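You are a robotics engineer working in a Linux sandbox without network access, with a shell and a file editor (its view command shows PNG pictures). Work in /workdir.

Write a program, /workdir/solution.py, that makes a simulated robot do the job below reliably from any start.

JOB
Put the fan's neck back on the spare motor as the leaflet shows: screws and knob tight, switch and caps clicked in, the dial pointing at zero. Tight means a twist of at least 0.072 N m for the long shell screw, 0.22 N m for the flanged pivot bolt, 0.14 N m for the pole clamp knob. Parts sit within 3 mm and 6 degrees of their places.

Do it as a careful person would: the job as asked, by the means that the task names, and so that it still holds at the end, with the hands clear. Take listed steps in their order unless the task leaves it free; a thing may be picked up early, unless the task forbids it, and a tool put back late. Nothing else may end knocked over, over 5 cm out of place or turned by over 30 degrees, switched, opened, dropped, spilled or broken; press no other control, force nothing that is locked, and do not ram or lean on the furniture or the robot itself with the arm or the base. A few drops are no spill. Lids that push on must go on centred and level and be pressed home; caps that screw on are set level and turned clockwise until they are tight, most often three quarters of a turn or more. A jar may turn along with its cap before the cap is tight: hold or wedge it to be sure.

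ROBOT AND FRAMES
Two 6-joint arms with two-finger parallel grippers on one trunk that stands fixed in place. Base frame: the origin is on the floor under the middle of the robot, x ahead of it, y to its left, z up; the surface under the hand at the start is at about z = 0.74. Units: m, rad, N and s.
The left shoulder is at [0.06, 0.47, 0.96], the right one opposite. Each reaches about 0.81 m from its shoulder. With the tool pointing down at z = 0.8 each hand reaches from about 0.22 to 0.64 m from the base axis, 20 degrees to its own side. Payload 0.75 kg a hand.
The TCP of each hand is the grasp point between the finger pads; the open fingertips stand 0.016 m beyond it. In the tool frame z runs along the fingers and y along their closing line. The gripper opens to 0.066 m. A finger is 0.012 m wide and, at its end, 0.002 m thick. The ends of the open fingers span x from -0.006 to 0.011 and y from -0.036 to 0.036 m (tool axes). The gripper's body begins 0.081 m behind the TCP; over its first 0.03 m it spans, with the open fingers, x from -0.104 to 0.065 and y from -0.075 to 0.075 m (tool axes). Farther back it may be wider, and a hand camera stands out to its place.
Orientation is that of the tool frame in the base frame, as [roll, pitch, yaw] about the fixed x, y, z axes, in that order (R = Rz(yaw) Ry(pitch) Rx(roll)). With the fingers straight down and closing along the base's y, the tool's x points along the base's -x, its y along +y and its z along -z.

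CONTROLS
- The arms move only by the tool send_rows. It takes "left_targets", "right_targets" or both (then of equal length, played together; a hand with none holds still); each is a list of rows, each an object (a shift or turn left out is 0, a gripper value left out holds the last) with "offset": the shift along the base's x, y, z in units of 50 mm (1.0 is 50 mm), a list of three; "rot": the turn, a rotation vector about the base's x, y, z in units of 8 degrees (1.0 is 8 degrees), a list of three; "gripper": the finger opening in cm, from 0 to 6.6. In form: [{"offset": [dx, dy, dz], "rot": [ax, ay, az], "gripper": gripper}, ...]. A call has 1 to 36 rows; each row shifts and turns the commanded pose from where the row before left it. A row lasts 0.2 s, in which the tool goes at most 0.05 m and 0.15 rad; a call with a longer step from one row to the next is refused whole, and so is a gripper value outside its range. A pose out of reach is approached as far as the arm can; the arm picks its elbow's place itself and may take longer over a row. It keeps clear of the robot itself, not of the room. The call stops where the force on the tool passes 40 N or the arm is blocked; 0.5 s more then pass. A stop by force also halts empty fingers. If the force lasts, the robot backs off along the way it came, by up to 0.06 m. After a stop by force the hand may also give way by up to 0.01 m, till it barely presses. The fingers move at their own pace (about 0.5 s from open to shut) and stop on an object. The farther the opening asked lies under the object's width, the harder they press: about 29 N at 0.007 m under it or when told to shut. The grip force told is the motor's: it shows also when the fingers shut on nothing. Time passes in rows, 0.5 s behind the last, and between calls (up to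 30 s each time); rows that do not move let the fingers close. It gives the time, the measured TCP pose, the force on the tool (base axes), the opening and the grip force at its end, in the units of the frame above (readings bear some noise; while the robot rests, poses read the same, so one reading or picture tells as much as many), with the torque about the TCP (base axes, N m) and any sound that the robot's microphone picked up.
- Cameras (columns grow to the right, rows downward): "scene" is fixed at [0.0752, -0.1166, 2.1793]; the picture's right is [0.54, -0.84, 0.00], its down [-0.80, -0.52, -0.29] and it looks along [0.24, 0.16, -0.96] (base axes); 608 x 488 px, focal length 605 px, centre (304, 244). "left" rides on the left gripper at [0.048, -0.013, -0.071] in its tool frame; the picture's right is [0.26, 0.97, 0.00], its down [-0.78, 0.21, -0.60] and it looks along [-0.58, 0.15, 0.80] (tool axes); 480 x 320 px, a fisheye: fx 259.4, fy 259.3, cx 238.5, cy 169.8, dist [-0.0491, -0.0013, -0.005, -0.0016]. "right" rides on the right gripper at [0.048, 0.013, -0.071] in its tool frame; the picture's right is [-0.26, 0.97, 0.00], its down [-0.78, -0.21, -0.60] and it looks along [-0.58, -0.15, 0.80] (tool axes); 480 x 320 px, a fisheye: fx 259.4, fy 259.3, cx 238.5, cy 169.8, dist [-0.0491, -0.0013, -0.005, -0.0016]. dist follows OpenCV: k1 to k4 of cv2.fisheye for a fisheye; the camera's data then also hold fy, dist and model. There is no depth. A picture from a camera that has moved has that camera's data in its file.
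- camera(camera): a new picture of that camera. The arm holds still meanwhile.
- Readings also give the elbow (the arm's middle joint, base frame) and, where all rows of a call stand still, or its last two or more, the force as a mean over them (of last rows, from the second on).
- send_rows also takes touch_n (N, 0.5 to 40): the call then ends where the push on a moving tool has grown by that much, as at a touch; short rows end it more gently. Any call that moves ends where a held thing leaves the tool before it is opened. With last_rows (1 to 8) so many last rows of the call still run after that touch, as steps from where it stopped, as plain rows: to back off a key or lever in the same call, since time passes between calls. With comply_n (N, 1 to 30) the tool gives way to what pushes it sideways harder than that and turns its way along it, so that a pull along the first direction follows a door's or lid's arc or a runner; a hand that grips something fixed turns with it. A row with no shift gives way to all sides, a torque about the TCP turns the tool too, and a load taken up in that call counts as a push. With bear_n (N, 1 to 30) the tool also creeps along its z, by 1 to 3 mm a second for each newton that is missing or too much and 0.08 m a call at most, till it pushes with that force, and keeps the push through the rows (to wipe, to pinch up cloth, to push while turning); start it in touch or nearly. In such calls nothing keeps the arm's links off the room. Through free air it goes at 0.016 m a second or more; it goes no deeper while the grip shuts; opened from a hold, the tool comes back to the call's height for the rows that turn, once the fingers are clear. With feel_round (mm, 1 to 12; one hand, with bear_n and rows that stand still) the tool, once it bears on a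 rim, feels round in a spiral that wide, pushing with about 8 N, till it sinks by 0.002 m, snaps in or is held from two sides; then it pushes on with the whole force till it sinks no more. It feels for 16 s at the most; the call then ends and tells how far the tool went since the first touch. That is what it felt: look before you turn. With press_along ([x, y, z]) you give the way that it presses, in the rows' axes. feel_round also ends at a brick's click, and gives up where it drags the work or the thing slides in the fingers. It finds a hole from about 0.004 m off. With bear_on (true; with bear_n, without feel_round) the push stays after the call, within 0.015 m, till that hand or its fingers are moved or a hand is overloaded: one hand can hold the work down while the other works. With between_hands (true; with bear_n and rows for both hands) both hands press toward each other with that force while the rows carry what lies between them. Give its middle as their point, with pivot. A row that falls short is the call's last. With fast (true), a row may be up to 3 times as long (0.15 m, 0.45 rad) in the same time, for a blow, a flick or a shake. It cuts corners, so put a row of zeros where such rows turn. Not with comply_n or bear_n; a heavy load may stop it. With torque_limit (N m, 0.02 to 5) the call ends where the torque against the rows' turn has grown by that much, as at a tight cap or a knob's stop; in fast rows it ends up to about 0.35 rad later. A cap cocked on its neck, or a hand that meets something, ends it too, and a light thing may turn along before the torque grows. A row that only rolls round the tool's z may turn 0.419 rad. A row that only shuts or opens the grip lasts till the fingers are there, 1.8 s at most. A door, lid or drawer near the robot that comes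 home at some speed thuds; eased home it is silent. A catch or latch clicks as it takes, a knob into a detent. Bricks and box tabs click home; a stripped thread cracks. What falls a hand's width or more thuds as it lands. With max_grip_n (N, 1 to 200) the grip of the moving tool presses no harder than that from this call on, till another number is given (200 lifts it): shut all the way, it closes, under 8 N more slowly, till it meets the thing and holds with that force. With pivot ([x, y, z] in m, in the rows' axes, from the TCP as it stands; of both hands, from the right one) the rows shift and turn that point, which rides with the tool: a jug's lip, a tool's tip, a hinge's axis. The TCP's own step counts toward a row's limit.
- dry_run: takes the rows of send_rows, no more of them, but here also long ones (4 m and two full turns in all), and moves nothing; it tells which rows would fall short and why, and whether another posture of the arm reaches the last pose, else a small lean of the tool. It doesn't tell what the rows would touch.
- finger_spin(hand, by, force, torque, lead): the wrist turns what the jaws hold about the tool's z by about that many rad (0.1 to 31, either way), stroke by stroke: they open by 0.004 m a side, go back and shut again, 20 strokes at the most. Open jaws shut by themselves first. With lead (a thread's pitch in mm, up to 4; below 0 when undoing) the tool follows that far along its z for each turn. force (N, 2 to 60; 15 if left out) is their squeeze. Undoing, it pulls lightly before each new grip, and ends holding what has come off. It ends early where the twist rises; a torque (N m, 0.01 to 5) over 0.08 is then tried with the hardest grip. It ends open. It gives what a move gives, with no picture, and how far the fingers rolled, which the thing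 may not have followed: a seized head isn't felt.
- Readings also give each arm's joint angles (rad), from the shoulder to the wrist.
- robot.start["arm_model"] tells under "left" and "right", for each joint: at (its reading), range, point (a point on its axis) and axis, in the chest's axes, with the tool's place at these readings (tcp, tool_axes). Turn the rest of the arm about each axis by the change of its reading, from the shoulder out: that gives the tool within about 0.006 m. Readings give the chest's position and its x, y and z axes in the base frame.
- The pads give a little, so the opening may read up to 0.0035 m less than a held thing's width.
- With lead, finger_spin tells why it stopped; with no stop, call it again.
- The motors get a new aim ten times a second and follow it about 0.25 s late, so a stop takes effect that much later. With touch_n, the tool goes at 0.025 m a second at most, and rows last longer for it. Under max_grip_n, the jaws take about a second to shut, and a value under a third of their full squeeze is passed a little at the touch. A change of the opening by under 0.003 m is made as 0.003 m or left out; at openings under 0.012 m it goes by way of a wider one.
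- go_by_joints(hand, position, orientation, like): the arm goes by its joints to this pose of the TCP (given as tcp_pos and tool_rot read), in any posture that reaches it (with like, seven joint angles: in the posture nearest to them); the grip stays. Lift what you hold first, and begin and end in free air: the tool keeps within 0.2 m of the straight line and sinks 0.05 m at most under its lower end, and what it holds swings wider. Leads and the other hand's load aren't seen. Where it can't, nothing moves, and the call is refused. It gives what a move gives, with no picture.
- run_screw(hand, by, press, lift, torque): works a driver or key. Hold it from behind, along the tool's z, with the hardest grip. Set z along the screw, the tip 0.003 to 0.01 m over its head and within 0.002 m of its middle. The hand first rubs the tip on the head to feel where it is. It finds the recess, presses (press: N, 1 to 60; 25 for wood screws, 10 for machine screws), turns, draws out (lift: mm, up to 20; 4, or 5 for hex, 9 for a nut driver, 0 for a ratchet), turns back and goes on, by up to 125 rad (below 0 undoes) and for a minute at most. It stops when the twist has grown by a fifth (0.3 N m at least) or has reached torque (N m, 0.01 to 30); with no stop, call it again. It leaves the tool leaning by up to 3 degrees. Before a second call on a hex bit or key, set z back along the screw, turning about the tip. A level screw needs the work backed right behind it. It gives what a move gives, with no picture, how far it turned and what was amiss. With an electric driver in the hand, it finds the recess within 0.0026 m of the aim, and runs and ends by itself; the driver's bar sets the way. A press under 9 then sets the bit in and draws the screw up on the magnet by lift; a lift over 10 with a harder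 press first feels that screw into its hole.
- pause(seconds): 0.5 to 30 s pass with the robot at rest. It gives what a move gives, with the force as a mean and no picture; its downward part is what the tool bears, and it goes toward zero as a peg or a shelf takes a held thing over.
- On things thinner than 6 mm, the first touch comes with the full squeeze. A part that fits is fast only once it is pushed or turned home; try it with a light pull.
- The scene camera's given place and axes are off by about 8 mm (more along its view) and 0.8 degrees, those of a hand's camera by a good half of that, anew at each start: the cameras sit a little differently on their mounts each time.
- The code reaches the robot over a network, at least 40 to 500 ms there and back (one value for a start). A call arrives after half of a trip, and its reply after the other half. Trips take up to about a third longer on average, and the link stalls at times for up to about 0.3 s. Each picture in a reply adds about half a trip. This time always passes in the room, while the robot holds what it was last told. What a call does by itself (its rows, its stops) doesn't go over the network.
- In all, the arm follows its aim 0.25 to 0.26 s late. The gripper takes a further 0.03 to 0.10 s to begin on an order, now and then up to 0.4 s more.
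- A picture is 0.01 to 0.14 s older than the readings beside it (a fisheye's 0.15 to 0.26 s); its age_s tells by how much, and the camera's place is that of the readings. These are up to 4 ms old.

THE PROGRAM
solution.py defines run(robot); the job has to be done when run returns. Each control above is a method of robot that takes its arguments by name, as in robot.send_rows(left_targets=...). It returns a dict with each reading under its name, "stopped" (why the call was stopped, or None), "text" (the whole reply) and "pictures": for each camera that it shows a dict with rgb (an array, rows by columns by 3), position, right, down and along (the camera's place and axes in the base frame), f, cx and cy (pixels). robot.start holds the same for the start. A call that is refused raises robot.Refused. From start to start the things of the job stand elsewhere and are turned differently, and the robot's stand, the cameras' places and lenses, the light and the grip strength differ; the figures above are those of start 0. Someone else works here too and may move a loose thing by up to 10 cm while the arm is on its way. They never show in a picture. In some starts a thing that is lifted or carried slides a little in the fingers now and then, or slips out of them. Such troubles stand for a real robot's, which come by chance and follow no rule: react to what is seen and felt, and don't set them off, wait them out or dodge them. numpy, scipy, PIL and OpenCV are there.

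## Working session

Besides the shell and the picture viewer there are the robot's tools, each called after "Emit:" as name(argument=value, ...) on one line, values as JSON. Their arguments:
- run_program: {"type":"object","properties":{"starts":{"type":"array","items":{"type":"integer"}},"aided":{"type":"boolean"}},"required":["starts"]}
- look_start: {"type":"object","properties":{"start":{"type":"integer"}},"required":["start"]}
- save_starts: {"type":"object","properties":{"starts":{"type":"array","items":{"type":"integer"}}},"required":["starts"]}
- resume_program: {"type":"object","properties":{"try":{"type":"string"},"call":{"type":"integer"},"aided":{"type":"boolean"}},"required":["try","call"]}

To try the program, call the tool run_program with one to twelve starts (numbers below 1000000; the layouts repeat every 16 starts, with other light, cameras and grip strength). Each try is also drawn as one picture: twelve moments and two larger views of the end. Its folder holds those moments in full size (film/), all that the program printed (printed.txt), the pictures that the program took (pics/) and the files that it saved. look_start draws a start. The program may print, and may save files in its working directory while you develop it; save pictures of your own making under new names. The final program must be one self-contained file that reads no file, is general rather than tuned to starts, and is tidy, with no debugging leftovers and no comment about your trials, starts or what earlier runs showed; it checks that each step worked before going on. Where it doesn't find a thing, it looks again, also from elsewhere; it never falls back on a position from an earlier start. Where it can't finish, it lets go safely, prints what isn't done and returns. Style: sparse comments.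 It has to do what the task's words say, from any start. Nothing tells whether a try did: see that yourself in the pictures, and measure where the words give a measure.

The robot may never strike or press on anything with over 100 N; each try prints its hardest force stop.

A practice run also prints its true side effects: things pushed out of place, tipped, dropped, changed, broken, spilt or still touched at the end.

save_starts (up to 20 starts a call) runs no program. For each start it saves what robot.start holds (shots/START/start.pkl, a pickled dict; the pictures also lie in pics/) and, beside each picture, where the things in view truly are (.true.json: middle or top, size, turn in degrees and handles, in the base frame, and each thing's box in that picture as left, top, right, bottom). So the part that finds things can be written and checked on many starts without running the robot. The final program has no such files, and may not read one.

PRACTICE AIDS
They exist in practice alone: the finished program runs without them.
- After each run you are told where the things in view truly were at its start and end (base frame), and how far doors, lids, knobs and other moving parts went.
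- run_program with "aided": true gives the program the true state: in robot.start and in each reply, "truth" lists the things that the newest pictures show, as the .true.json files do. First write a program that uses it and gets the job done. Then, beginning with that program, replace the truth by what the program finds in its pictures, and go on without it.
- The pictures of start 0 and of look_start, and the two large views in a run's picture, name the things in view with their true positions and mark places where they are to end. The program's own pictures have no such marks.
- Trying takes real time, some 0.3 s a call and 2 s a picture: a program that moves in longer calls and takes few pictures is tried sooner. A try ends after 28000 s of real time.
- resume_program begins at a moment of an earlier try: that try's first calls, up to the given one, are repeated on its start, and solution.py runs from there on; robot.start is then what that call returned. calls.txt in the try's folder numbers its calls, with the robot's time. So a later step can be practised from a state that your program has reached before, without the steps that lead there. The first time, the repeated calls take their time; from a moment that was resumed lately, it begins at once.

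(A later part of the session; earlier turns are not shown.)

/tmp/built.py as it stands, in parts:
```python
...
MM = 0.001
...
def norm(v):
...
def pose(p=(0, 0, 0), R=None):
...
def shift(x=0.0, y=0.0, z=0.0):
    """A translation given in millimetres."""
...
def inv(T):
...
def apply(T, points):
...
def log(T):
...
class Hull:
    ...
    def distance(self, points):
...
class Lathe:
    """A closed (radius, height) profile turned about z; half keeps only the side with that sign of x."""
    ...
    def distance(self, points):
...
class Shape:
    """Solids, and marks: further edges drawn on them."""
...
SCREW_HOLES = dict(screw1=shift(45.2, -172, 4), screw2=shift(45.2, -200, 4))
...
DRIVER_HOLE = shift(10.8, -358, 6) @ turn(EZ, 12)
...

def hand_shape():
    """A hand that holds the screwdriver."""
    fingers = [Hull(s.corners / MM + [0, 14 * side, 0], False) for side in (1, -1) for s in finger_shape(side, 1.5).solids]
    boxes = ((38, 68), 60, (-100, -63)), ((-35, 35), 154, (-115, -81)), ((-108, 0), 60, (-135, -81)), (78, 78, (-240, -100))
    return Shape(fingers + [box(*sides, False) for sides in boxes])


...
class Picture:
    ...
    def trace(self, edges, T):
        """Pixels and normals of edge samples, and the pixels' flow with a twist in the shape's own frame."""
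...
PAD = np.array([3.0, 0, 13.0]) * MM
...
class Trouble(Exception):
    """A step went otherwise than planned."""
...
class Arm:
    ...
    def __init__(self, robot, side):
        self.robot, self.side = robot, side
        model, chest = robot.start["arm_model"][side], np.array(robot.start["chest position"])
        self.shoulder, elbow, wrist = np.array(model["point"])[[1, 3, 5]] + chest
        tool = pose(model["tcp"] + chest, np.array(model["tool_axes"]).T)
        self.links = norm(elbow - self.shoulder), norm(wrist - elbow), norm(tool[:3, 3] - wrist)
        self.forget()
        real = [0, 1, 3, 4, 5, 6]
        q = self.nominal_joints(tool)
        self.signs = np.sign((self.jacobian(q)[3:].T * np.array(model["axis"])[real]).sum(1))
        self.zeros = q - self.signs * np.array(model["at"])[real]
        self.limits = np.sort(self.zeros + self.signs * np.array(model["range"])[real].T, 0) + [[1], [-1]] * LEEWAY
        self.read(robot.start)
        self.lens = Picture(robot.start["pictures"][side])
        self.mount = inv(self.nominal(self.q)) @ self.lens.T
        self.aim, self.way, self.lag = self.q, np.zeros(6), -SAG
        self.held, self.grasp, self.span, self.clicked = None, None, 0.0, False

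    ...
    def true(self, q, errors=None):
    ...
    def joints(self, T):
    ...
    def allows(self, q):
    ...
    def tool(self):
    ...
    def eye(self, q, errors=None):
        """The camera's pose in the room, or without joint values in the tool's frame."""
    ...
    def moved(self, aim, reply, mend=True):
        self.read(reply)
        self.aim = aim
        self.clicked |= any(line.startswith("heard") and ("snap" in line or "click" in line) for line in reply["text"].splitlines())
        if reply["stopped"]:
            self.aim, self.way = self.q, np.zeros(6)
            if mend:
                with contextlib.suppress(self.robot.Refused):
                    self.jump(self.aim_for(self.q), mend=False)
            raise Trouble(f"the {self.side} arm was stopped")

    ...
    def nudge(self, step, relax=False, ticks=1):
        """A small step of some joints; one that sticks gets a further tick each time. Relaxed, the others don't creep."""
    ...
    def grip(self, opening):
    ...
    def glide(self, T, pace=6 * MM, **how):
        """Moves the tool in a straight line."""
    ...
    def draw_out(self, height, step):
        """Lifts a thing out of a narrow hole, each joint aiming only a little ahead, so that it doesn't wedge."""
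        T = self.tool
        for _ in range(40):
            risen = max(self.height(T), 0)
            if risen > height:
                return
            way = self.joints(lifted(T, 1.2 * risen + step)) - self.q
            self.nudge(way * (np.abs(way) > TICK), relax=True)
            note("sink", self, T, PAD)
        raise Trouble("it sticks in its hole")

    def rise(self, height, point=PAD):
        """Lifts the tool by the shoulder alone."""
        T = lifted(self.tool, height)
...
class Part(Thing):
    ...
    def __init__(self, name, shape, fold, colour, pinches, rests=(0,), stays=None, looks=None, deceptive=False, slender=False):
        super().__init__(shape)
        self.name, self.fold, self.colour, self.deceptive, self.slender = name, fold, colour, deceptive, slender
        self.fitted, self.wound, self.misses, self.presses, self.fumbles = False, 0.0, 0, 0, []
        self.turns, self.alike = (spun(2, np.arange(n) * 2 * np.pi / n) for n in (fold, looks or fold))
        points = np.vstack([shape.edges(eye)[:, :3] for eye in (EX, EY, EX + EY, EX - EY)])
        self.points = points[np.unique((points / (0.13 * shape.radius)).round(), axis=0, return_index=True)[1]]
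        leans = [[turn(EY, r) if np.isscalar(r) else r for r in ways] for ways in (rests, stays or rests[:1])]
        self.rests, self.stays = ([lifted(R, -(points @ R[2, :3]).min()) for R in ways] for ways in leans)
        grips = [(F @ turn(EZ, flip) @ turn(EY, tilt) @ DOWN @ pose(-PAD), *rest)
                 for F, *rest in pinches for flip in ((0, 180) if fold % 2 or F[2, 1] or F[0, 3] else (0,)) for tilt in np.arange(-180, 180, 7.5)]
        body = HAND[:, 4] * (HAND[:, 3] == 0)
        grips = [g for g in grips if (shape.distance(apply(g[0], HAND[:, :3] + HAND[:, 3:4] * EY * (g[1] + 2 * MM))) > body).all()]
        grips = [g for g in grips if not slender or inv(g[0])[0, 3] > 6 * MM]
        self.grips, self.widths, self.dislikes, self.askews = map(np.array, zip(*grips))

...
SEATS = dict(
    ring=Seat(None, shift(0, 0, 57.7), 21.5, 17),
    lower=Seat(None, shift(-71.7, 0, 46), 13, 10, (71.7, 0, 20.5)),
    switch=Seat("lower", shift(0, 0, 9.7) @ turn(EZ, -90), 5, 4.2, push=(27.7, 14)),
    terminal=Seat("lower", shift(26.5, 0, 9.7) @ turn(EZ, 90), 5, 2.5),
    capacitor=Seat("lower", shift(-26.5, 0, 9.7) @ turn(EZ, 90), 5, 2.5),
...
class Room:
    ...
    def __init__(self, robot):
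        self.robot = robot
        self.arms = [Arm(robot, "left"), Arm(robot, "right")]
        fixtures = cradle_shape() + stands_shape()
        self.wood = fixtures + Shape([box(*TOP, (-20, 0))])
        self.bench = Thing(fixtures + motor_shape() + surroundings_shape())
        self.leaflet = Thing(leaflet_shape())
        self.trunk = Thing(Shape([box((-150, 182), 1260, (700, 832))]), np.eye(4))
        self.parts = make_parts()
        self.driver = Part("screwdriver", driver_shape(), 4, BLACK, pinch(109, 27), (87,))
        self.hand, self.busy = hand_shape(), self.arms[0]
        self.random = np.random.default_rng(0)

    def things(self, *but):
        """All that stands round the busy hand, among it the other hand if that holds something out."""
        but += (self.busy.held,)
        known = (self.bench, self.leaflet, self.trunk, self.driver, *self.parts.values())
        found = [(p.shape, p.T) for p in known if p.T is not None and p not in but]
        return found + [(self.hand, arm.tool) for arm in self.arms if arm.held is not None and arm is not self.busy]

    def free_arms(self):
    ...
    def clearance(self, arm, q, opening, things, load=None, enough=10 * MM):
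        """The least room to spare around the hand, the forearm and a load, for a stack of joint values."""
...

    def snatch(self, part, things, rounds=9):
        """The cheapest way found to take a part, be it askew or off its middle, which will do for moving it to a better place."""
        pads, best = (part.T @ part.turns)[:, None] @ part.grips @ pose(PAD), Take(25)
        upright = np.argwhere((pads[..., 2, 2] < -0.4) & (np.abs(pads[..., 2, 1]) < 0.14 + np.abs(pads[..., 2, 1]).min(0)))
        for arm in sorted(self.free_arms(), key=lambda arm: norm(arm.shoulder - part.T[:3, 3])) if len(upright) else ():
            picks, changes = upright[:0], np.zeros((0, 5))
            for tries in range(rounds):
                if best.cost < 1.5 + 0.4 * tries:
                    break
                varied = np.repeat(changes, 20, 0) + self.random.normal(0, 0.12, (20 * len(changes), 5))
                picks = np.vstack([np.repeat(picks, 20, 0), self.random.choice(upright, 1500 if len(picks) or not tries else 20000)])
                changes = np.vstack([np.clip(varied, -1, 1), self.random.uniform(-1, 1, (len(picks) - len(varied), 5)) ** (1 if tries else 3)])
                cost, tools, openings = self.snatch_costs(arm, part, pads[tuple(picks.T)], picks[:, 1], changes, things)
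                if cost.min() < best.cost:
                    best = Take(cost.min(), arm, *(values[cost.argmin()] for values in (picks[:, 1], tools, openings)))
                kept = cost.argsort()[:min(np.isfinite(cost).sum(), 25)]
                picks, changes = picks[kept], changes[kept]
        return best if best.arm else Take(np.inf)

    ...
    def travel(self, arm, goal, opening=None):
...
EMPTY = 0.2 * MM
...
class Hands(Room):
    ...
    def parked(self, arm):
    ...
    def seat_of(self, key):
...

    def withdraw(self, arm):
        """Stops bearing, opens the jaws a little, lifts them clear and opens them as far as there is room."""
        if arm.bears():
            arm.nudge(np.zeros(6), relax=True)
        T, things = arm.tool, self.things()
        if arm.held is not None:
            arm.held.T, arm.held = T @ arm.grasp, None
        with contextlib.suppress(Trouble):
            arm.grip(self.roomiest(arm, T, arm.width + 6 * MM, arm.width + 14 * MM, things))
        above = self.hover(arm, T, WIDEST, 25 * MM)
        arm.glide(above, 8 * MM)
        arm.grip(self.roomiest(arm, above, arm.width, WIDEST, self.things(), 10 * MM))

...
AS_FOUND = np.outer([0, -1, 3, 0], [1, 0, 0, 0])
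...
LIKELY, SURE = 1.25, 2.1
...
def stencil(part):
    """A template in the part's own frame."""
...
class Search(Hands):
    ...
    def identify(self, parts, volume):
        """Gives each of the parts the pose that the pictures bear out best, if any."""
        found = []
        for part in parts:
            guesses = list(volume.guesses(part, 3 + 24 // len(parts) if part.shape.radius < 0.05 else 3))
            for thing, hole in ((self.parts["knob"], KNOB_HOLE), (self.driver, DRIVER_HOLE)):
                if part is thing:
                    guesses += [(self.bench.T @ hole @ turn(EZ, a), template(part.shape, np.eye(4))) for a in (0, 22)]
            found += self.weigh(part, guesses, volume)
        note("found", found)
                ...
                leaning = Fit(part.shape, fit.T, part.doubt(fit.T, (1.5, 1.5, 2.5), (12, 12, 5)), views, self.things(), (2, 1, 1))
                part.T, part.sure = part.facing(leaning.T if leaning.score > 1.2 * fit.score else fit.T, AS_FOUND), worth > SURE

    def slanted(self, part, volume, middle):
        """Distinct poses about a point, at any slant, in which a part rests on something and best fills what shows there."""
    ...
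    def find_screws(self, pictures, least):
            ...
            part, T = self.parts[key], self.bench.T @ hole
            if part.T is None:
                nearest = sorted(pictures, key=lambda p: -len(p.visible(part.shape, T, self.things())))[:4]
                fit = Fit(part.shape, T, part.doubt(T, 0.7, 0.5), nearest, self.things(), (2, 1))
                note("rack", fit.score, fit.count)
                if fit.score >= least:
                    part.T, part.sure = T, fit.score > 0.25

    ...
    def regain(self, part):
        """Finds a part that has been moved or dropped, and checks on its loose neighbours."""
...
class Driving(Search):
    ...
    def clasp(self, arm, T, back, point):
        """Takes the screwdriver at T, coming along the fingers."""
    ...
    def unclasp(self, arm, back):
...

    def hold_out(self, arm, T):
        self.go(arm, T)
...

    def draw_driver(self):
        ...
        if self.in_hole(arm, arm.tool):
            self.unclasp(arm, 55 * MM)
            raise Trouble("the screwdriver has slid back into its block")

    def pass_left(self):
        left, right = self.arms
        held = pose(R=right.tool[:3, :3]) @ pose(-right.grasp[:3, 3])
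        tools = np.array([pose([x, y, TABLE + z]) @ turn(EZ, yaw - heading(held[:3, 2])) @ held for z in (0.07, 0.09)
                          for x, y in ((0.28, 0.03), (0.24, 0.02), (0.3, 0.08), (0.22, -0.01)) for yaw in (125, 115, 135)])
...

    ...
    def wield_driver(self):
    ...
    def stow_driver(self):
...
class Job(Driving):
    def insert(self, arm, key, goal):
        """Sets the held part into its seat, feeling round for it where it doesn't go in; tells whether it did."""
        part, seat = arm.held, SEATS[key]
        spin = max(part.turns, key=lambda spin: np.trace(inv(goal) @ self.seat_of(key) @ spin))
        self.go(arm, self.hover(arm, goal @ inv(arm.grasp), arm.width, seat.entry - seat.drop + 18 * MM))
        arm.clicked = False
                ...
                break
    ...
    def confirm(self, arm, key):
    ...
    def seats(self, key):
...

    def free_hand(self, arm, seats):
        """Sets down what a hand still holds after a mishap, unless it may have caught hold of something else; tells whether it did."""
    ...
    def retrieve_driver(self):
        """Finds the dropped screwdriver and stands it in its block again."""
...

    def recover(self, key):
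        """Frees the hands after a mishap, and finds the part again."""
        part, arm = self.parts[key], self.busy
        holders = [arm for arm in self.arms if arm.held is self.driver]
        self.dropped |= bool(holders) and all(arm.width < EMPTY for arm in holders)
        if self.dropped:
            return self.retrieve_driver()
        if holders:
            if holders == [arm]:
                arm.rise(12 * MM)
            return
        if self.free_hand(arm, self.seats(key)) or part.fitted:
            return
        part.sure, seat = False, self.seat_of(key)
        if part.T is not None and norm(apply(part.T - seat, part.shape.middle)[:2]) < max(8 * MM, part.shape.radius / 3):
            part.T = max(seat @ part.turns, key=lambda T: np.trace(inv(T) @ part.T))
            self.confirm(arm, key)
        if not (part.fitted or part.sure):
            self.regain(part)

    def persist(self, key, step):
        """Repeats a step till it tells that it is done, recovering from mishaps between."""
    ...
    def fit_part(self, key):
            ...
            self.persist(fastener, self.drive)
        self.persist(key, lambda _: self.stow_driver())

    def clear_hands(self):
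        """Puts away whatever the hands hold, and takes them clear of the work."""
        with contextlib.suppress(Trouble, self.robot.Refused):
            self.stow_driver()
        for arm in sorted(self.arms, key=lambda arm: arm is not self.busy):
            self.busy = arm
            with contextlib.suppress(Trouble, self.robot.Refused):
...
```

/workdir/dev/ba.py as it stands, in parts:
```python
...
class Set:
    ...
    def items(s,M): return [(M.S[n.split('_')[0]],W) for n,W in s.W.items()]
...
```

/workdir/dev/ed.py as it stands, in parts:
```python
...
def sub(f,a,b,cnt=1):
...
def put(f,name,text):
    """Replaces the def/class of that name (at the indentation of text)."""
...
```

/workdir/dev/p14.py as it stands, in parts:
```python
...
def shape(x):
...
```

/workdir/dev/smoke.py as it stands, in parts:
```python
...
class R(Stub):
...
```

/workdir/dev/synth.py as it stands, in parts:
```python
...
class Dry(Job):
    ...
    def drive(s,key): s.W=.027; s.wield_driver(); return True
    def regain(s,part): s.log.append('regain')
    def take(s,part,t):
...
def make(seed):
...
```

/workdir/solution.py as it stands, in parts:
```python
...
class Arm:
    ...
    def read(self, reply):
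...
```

```bash
cd /workdir/dev; export OMP_NUM_THREADS=1 OPENBLAS_NUM_THREADS=1; cat > /tmp/e1.py <<'E'
from ed import *
sub('b','def hand_shape():','''def wobble_shape():
    """The room that the screwdriver takes up as it wobbles in its block."""
    return Shape([Lathe([(0, 0), (4, 0), (5, 97), (16, 100), (22, 165), (23, 205), (0, 207)], drawn=False)])


def hand_shape():''')
sub('f','self.hand, self.busy = hand_shape(), self.arms[0]','self.hand, self.wobble, self.busy = hand_shape(), wobble_shape(), self.arms[0]')
sub('f','found = [(p.shape, p.T) for p in known','found = [(self.wobble if p is self.driver else p.shape, p.T) for p in known')
sub('f','def snatch(self, part, things, rounds=9):','def snatch(self, part, things, rounds=9, arms=None):')
sub('f','sorted(self.free_arms(), key','sorted(arms or self.free_arms(), key')
# leads
sub('e','self.fitted, self.wound, self.misses, self.presses, self.fumbles = False, 0.0, 0, 0, []','self.fitted, self.wound, self.misses, self.presses, self.fumbles, self.last_seen = False, 0.0, 0, 0, [], []')
sub('h','''part.shape.radius < 0.05 else 3))
''','''part.shape.radius < 0.05 else 3))
            guesses += [(T, stencil(part)) for T in part.last_seen]
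''')
sub('h','''else fit.T, AS_FOUND), worth > SURE
''','''else fit.T, AS_FOUND), worth > SURE
                part.last_seen = [fit.T]
''')
# snags
sub('d','self.held, self.grasp, self.span, self.clicked = None, None, 0.0, False','self.held, self.grasp, self.span, self.clicked, self.snags = None, None, 0.0, False, []')
sub('d','''            self.aim, self.way = self.q, np.zeros(6)
''','''            self.aim, self.way = self.q, np.zeros(6)
            self.snags.append(self.tool[:3, 3])
''')
sub('d','''            note("sink", self, T, PAD)
        raise Trouble("it sticks''','''            note("sink", self, T, PAD)
            if self.force[2] < -16:
                self.nudge(np.zeros(6), relax=True)
                self.rise(3 * MM)
        raise Trouble("it sticks''')
put('g','in_hole','''
    def in_hole(self, arm, T, depth=3 * MM):
        return arm.held is not None and self.distance(apply(T, arm.load), [(self.bench.shape, self.bench.T)]).min() < -depth
''')
sub('g','''    def withdraw(self, arm):''','''    def unsnag(self, arm):
        """Moves a hand that keeps being stopped at one place a little aside, to where it has the most room."""
        if sum(norm(place - arm.tool[:3, 3]) < 15 * MM for place in arm.snags) > 1:
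            poses = np.array([shift(x, y) @ arm.tool for x, y in self.random.normal(0, 8, (16, 2))])
            q = arm.joints(poses)
            arm.glide(poses[(self.clearance(arm, q, arm.width, self.things()) - ~arm.allows(q)).argmax()], 3 * MM)

    def withdraw(self, arm):''')
sub('i','''    def hold_out(self, arm, T):''','''    def leave_in_block(self, arm):
        self.unclasp(arm, 55 * MM)
        self.driver.T = self.bench.T @ DRIVER_HOLE

    def hold_out(self, arm, T):''')
sub('i','''            self.unclasp(arm, 55 * MM)
            raise Trouble("the screwdriver has slid''','''            self.leave_in_block(arm)
            raise Trouble("the screwdriver has slid''')
sub('i','''                self.unclasp(arm, 55 * MM)
                self.driver.T = self.bench.T @ DRIVER_HOLE
                return
''','''                return self.leave_in_block(arm)
''')
sub('i','''        left, right = self.arms
        held = pose(''','''        left, right = self.arms
        self.busy = right
        held = pose(''')
sub('i','''        left, right = self.arms
        tools = np.array([shift(-d / 3''','''        left, right = self.arms
        self.busy = left
        tools = np.array([shift(-d / 3''')
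sub('j','''        if part.T is None:
            self.regain(part)
        take, stops''','''        if part.T is None:
            self.regain(part)
        if any(arm.held is self.driver for arm in self.arms) or self.hampered(part):
            self.clear_block()
        take, stops''')
sub('j','''    def free_hand(self, arm, seats):''','''    def standing_driver(self):
        return self.wobble, self.bench.T @ DRIVER_HOLE

    def hampered(self, part):
        """Whether the right hand could take a loose part much more easily with the screwdriver out of its block."""
        if part.T is None or part.fitted or norm((part.T - self.standing_driver()[1])[:2, 3]) > 0.25:
            return False
        things = self.things(part, self.driver)
        cost = self.snatch(part, [*things, self.standing_driver()], 4, self.arms).cost
        note("hampered", part.name, float(cost))
        return cost > 4 and cost > self.snatch(part, things, 6, self.arms[1:]).cost + 2.5

    def clear_block(self):
        """Fetches the parts from behind the screwdriver while the left hand holds that aside, and then puts it back."""
        def hold_aside(_):
            arm = self.wield_driver()
            self.hold_out(arm, arm.true(self.parked(arm)))
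            return True

        for key in [key for key, part in self.parts.items() if self.hampered(part)]:
            self.persist(None, hold_aside)
            self.persist(key, functools.partial(self.move_aside, obstacles=[self.standing_driver()]))
        self.persist(None, lambda _: self.stow_driver())

    def free_hand(self, arm, seats):''')
sub('j','''tells whether it did."""
        if arm.held is not None:
            arm.grip(0)''','''tells whether it did."""
        self.unsnag(arm)
        if arm.held is not None:
            arm.grip(0)''')
put('j','recover','''
    def recover(self, key):
        """Frees the hands after a mishap, and finds the part again if the step was about one."""
        part, arm = self.parts.get(key), self.busy
        holders = [arm for arm in self.arms if arm.held is self.driver]
        self.dropped |= bool(holders) and all(arm.width < EMPTY for arm in holders)
        if self.dropped:
            return self.retrieve_driver()
        if holders == [arm]:
            return self.leave_in_block(arm) if arm is self.arms[1] and self.in_hole(arm, arm.tool, 18 * MM) else arm.rise(12 * MM)
        if arm in holders or holders and (part is None or part.fitted):
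            return
        if self.free_hand(arm, key and self.seats(key)) or part is None or part.fitted:
            return
        part.sure, seat = False, self.seat_of(key)
        if part.T is not None and norm(apply(part.T - seat, part.shape.middle)[:2]) < max(8 * MM, part.shape.radius / 3):
            part.T = max(seat @ part.turns, key=lambda T: np.trace(inv(T) @ part.T))
            self.confirm(arm, key)
        if not (part.fitted or part.sure):
            self.regain(part)
''')
sub('j','''        self.persist(key, lambda _: self.stow_driver())

    def clear_hands''','''
    def clear_hands''')
sub('j','''        with contextlib.suppress(Trouble, self.robot.Refused):
            self.stow_driver()
''','''        with contextlib.suppress(Trouble, self.robot.Refused):
            if all(arm.held in (None, self.driver) for arm in self.arms):
                self.stow_driver()
''')
E
PYTHONPATH=.:$PYTHONPATH python /tmp/e1.py && python smoke.py
cat > q5.py <<'E'
# q5.py layouts... : kinematic run on the real layouts
import lib,traceback,synth
from lib import *
def real(i):
    job=synth.Dry(synth.R(synth.S0['start'])); job.robot.job=job; job.log=[]; job.takes=0; _,B,T,L=synth.LAY[i]; job.bench.T,job.leaflet.T,job.driver.T=B,L,B@DRIVER_HOLE
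    for a in job.arms: a.q=a.aim=job.parked(a)
    for k in job.parts: job.parts[k].T=T.get(k,B@SCREW_HOLES.get(k,np.eye(4)))
    return job
for a in sys.argv[1:]:
    job=synth.make(int(a[1:])) if a[0]=='s' else real(int(a)); t0=time.time(); old=job.hampered
    def ham(p):
        r=old(p)
        if r: job.log.append('HAMPERED '+p.name+('(held)' if job.arms[0].held else ''))
        return r
    job.hampered=ham
    def note(what,*a):
        if what=='TROUBLE': job.log.append('T:'+str(a[0]))
    lib.note=note
    for k in SEATS:
        try: job.fit_part(k)
        except Exception as e:
            p=job.parts[k]; job.log.append('FAILED %s %s at %s'%(k,e if isinstance(e,Trouble) else traceback.format_exc(),(apply(inv(job.bench.T)@p.T,p.shape.middle)*1e3).round())); break
    print(a,'takes',job.takes,'%.0fs'%(time.time()-t0),' | '.join(job.log)[:400],flush=True)
E
(timeout 500 python q5.py 7 3 6 12 2 15 > /tmp/a.txt 2>&1 & timeout 500 python q5.py s22 s48 s62 s17 s11 s68 > /tmp/b.txt 2>&1; wait); cat /tmp/a.txt /tmp/b.txt
```

```text
True 141
True 70
Trouble the right shell screw doesn't get tight 276
True 25
False 21
Trouble the pivot bolt doesn't get tight 509
None 27
Trouble the clamp knob doesn't get tight 365
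7 takes 22 71s HAMPERED clamp knob(held)
3 takes 12 62s HAMPERED pivot bolt(held) | bolt:c9 sp2 b2.5 | T:the screwdriver isn't in the fingers | T:the screwdriver isn't in the fingers | T:the screwdriver isn't in the fingers | T:the screwdriver isn't in the fingers | T:the screwdriver isn't in the fingers | T:the screwdriver isn't in the fingers | regain | T:there is no clear way | T:there is no clear way | T:there is no clear way | T:there is no clear 
6 takes 21 72s 
12 takes 21 70s sleeve:c7 sp1 b5.5
2 takes 19 70s bolt:c6 sp-0 b4.0
15 takes 18 68s 
s22 takes 8 87s T:there is no way to take the pole sleeve | regain | T:there is no way to take the pole sleeve | regain | T:there is no way to take the pole sleeve | regain | T:there is no way to take the pole sleeve | regain | T:there is no way to take the pole sleeve | FAILED sleeve there is no way to take the pole sleeve at [ 146. -113.   16.]
s48 takes 21 64s HAMPERED clamp knob(held)
s62 takes 21 74s HAMPERED pivot bolt(held) | bolt:c10 sp-1 b7.0
s17 takes 22 59s HAMPERED clamp knob(held) | T:there is no way to take the clamp knob | regain | T:there is no way to take the clamp knob | regain | knob:c18 sp-2 b2.5
s11 takes 13 67s HAMPERED pivot bolt(held) | bolt:c11 sp2 b2.5 | T:the screwdriver isn't in the fingers | T:the screwdriver isn't in the fingers | T:the screwdriver isn't in the fingers | T:the screwdriver isn't in the fingers | T:the screwdriver isn't in the fingers | T:the screwdriver isn't in the fingers | regain | T:there is no clear way | T:there is no clear way | T:there is no clear way | T:there is no clear
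s68 takes 19 49s sleeve:c7 sp1 b10.0
```

```bash
cd /workdir/dev; export OMP_NUM_THREADS=1 OPENBLAS_NUM_THREADS=1; cat > /tmp/e2.py <<'E'
from ed import *
put('g','park','''
    def is_parked(self, arm):
        return np.abs(arm.q - self.parked(arm))[:3].max() < 0.1

    def park(self, arm):
        if not self.is_parked(arm):
            self.travel(arm, np.r_[self.parked(arm)[:5], np.clip(arm.q[5], -0.5, 0.5)])
''')
sub('j','if arm in holders or holders and (part is None or part.fitted):','if not all(map(self.is_parked, holders)):')
sub('dev/synth.py',"    def regain(s,part)","    def clasp(s,*a): s.W=.027; super().clasp(*a)\n    def regain(s,part)")
E
PYTHONPATH=.:$PYTHONPATH python /tmp/e2.py; (timeout 500 python q5.py 3 7 0 1 4 5 > /tmp/a.txt 2>&1 & timeout 500 python q5.py s11 8 9 10 11 13 14 > /tmp/b.txt 2>&1; wait); cat /tmp/a.txt /tmp/b.txt
```

```text
3 takes 19 63s HAMPERED pivot bolt(held) | bolt:c9 sp2 b2.5
7 takes 22 53s HAMPERED clamp knob(held)
0 takes 22 60s 
1 takes 19 53s 
4 takes 17 52s 
5 takes 22 76s bolt:c7 sp2 b4.0
s11 takes 21 57s HAMPERED pivot bolt(held) | bolt:c11 sp2 b2.5
8 takes 21 59s 
9 takes 20 62s 
10 takes 24 85s 
11 takes 21 66s 
13 takes 19 64s 
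14 takes 22 69s 
```

```bash
cd /workdir/dev; python mk.py m_job.py "dict(limit=9000, calls=900, by={503: dict(steps=[], first='job.wobble=job.driver.shape; job.persist(\"knob\", job.move_aside); say(\"MOVED\")')})"; cd ..; rm -rf src_052; cp -r src src_052; python -c "compile(open('solution.py').read(),'s','exec')"; df -h /workdir | tail -1
```

```text
/dev/vda        252G   17G   65G  21% /
```

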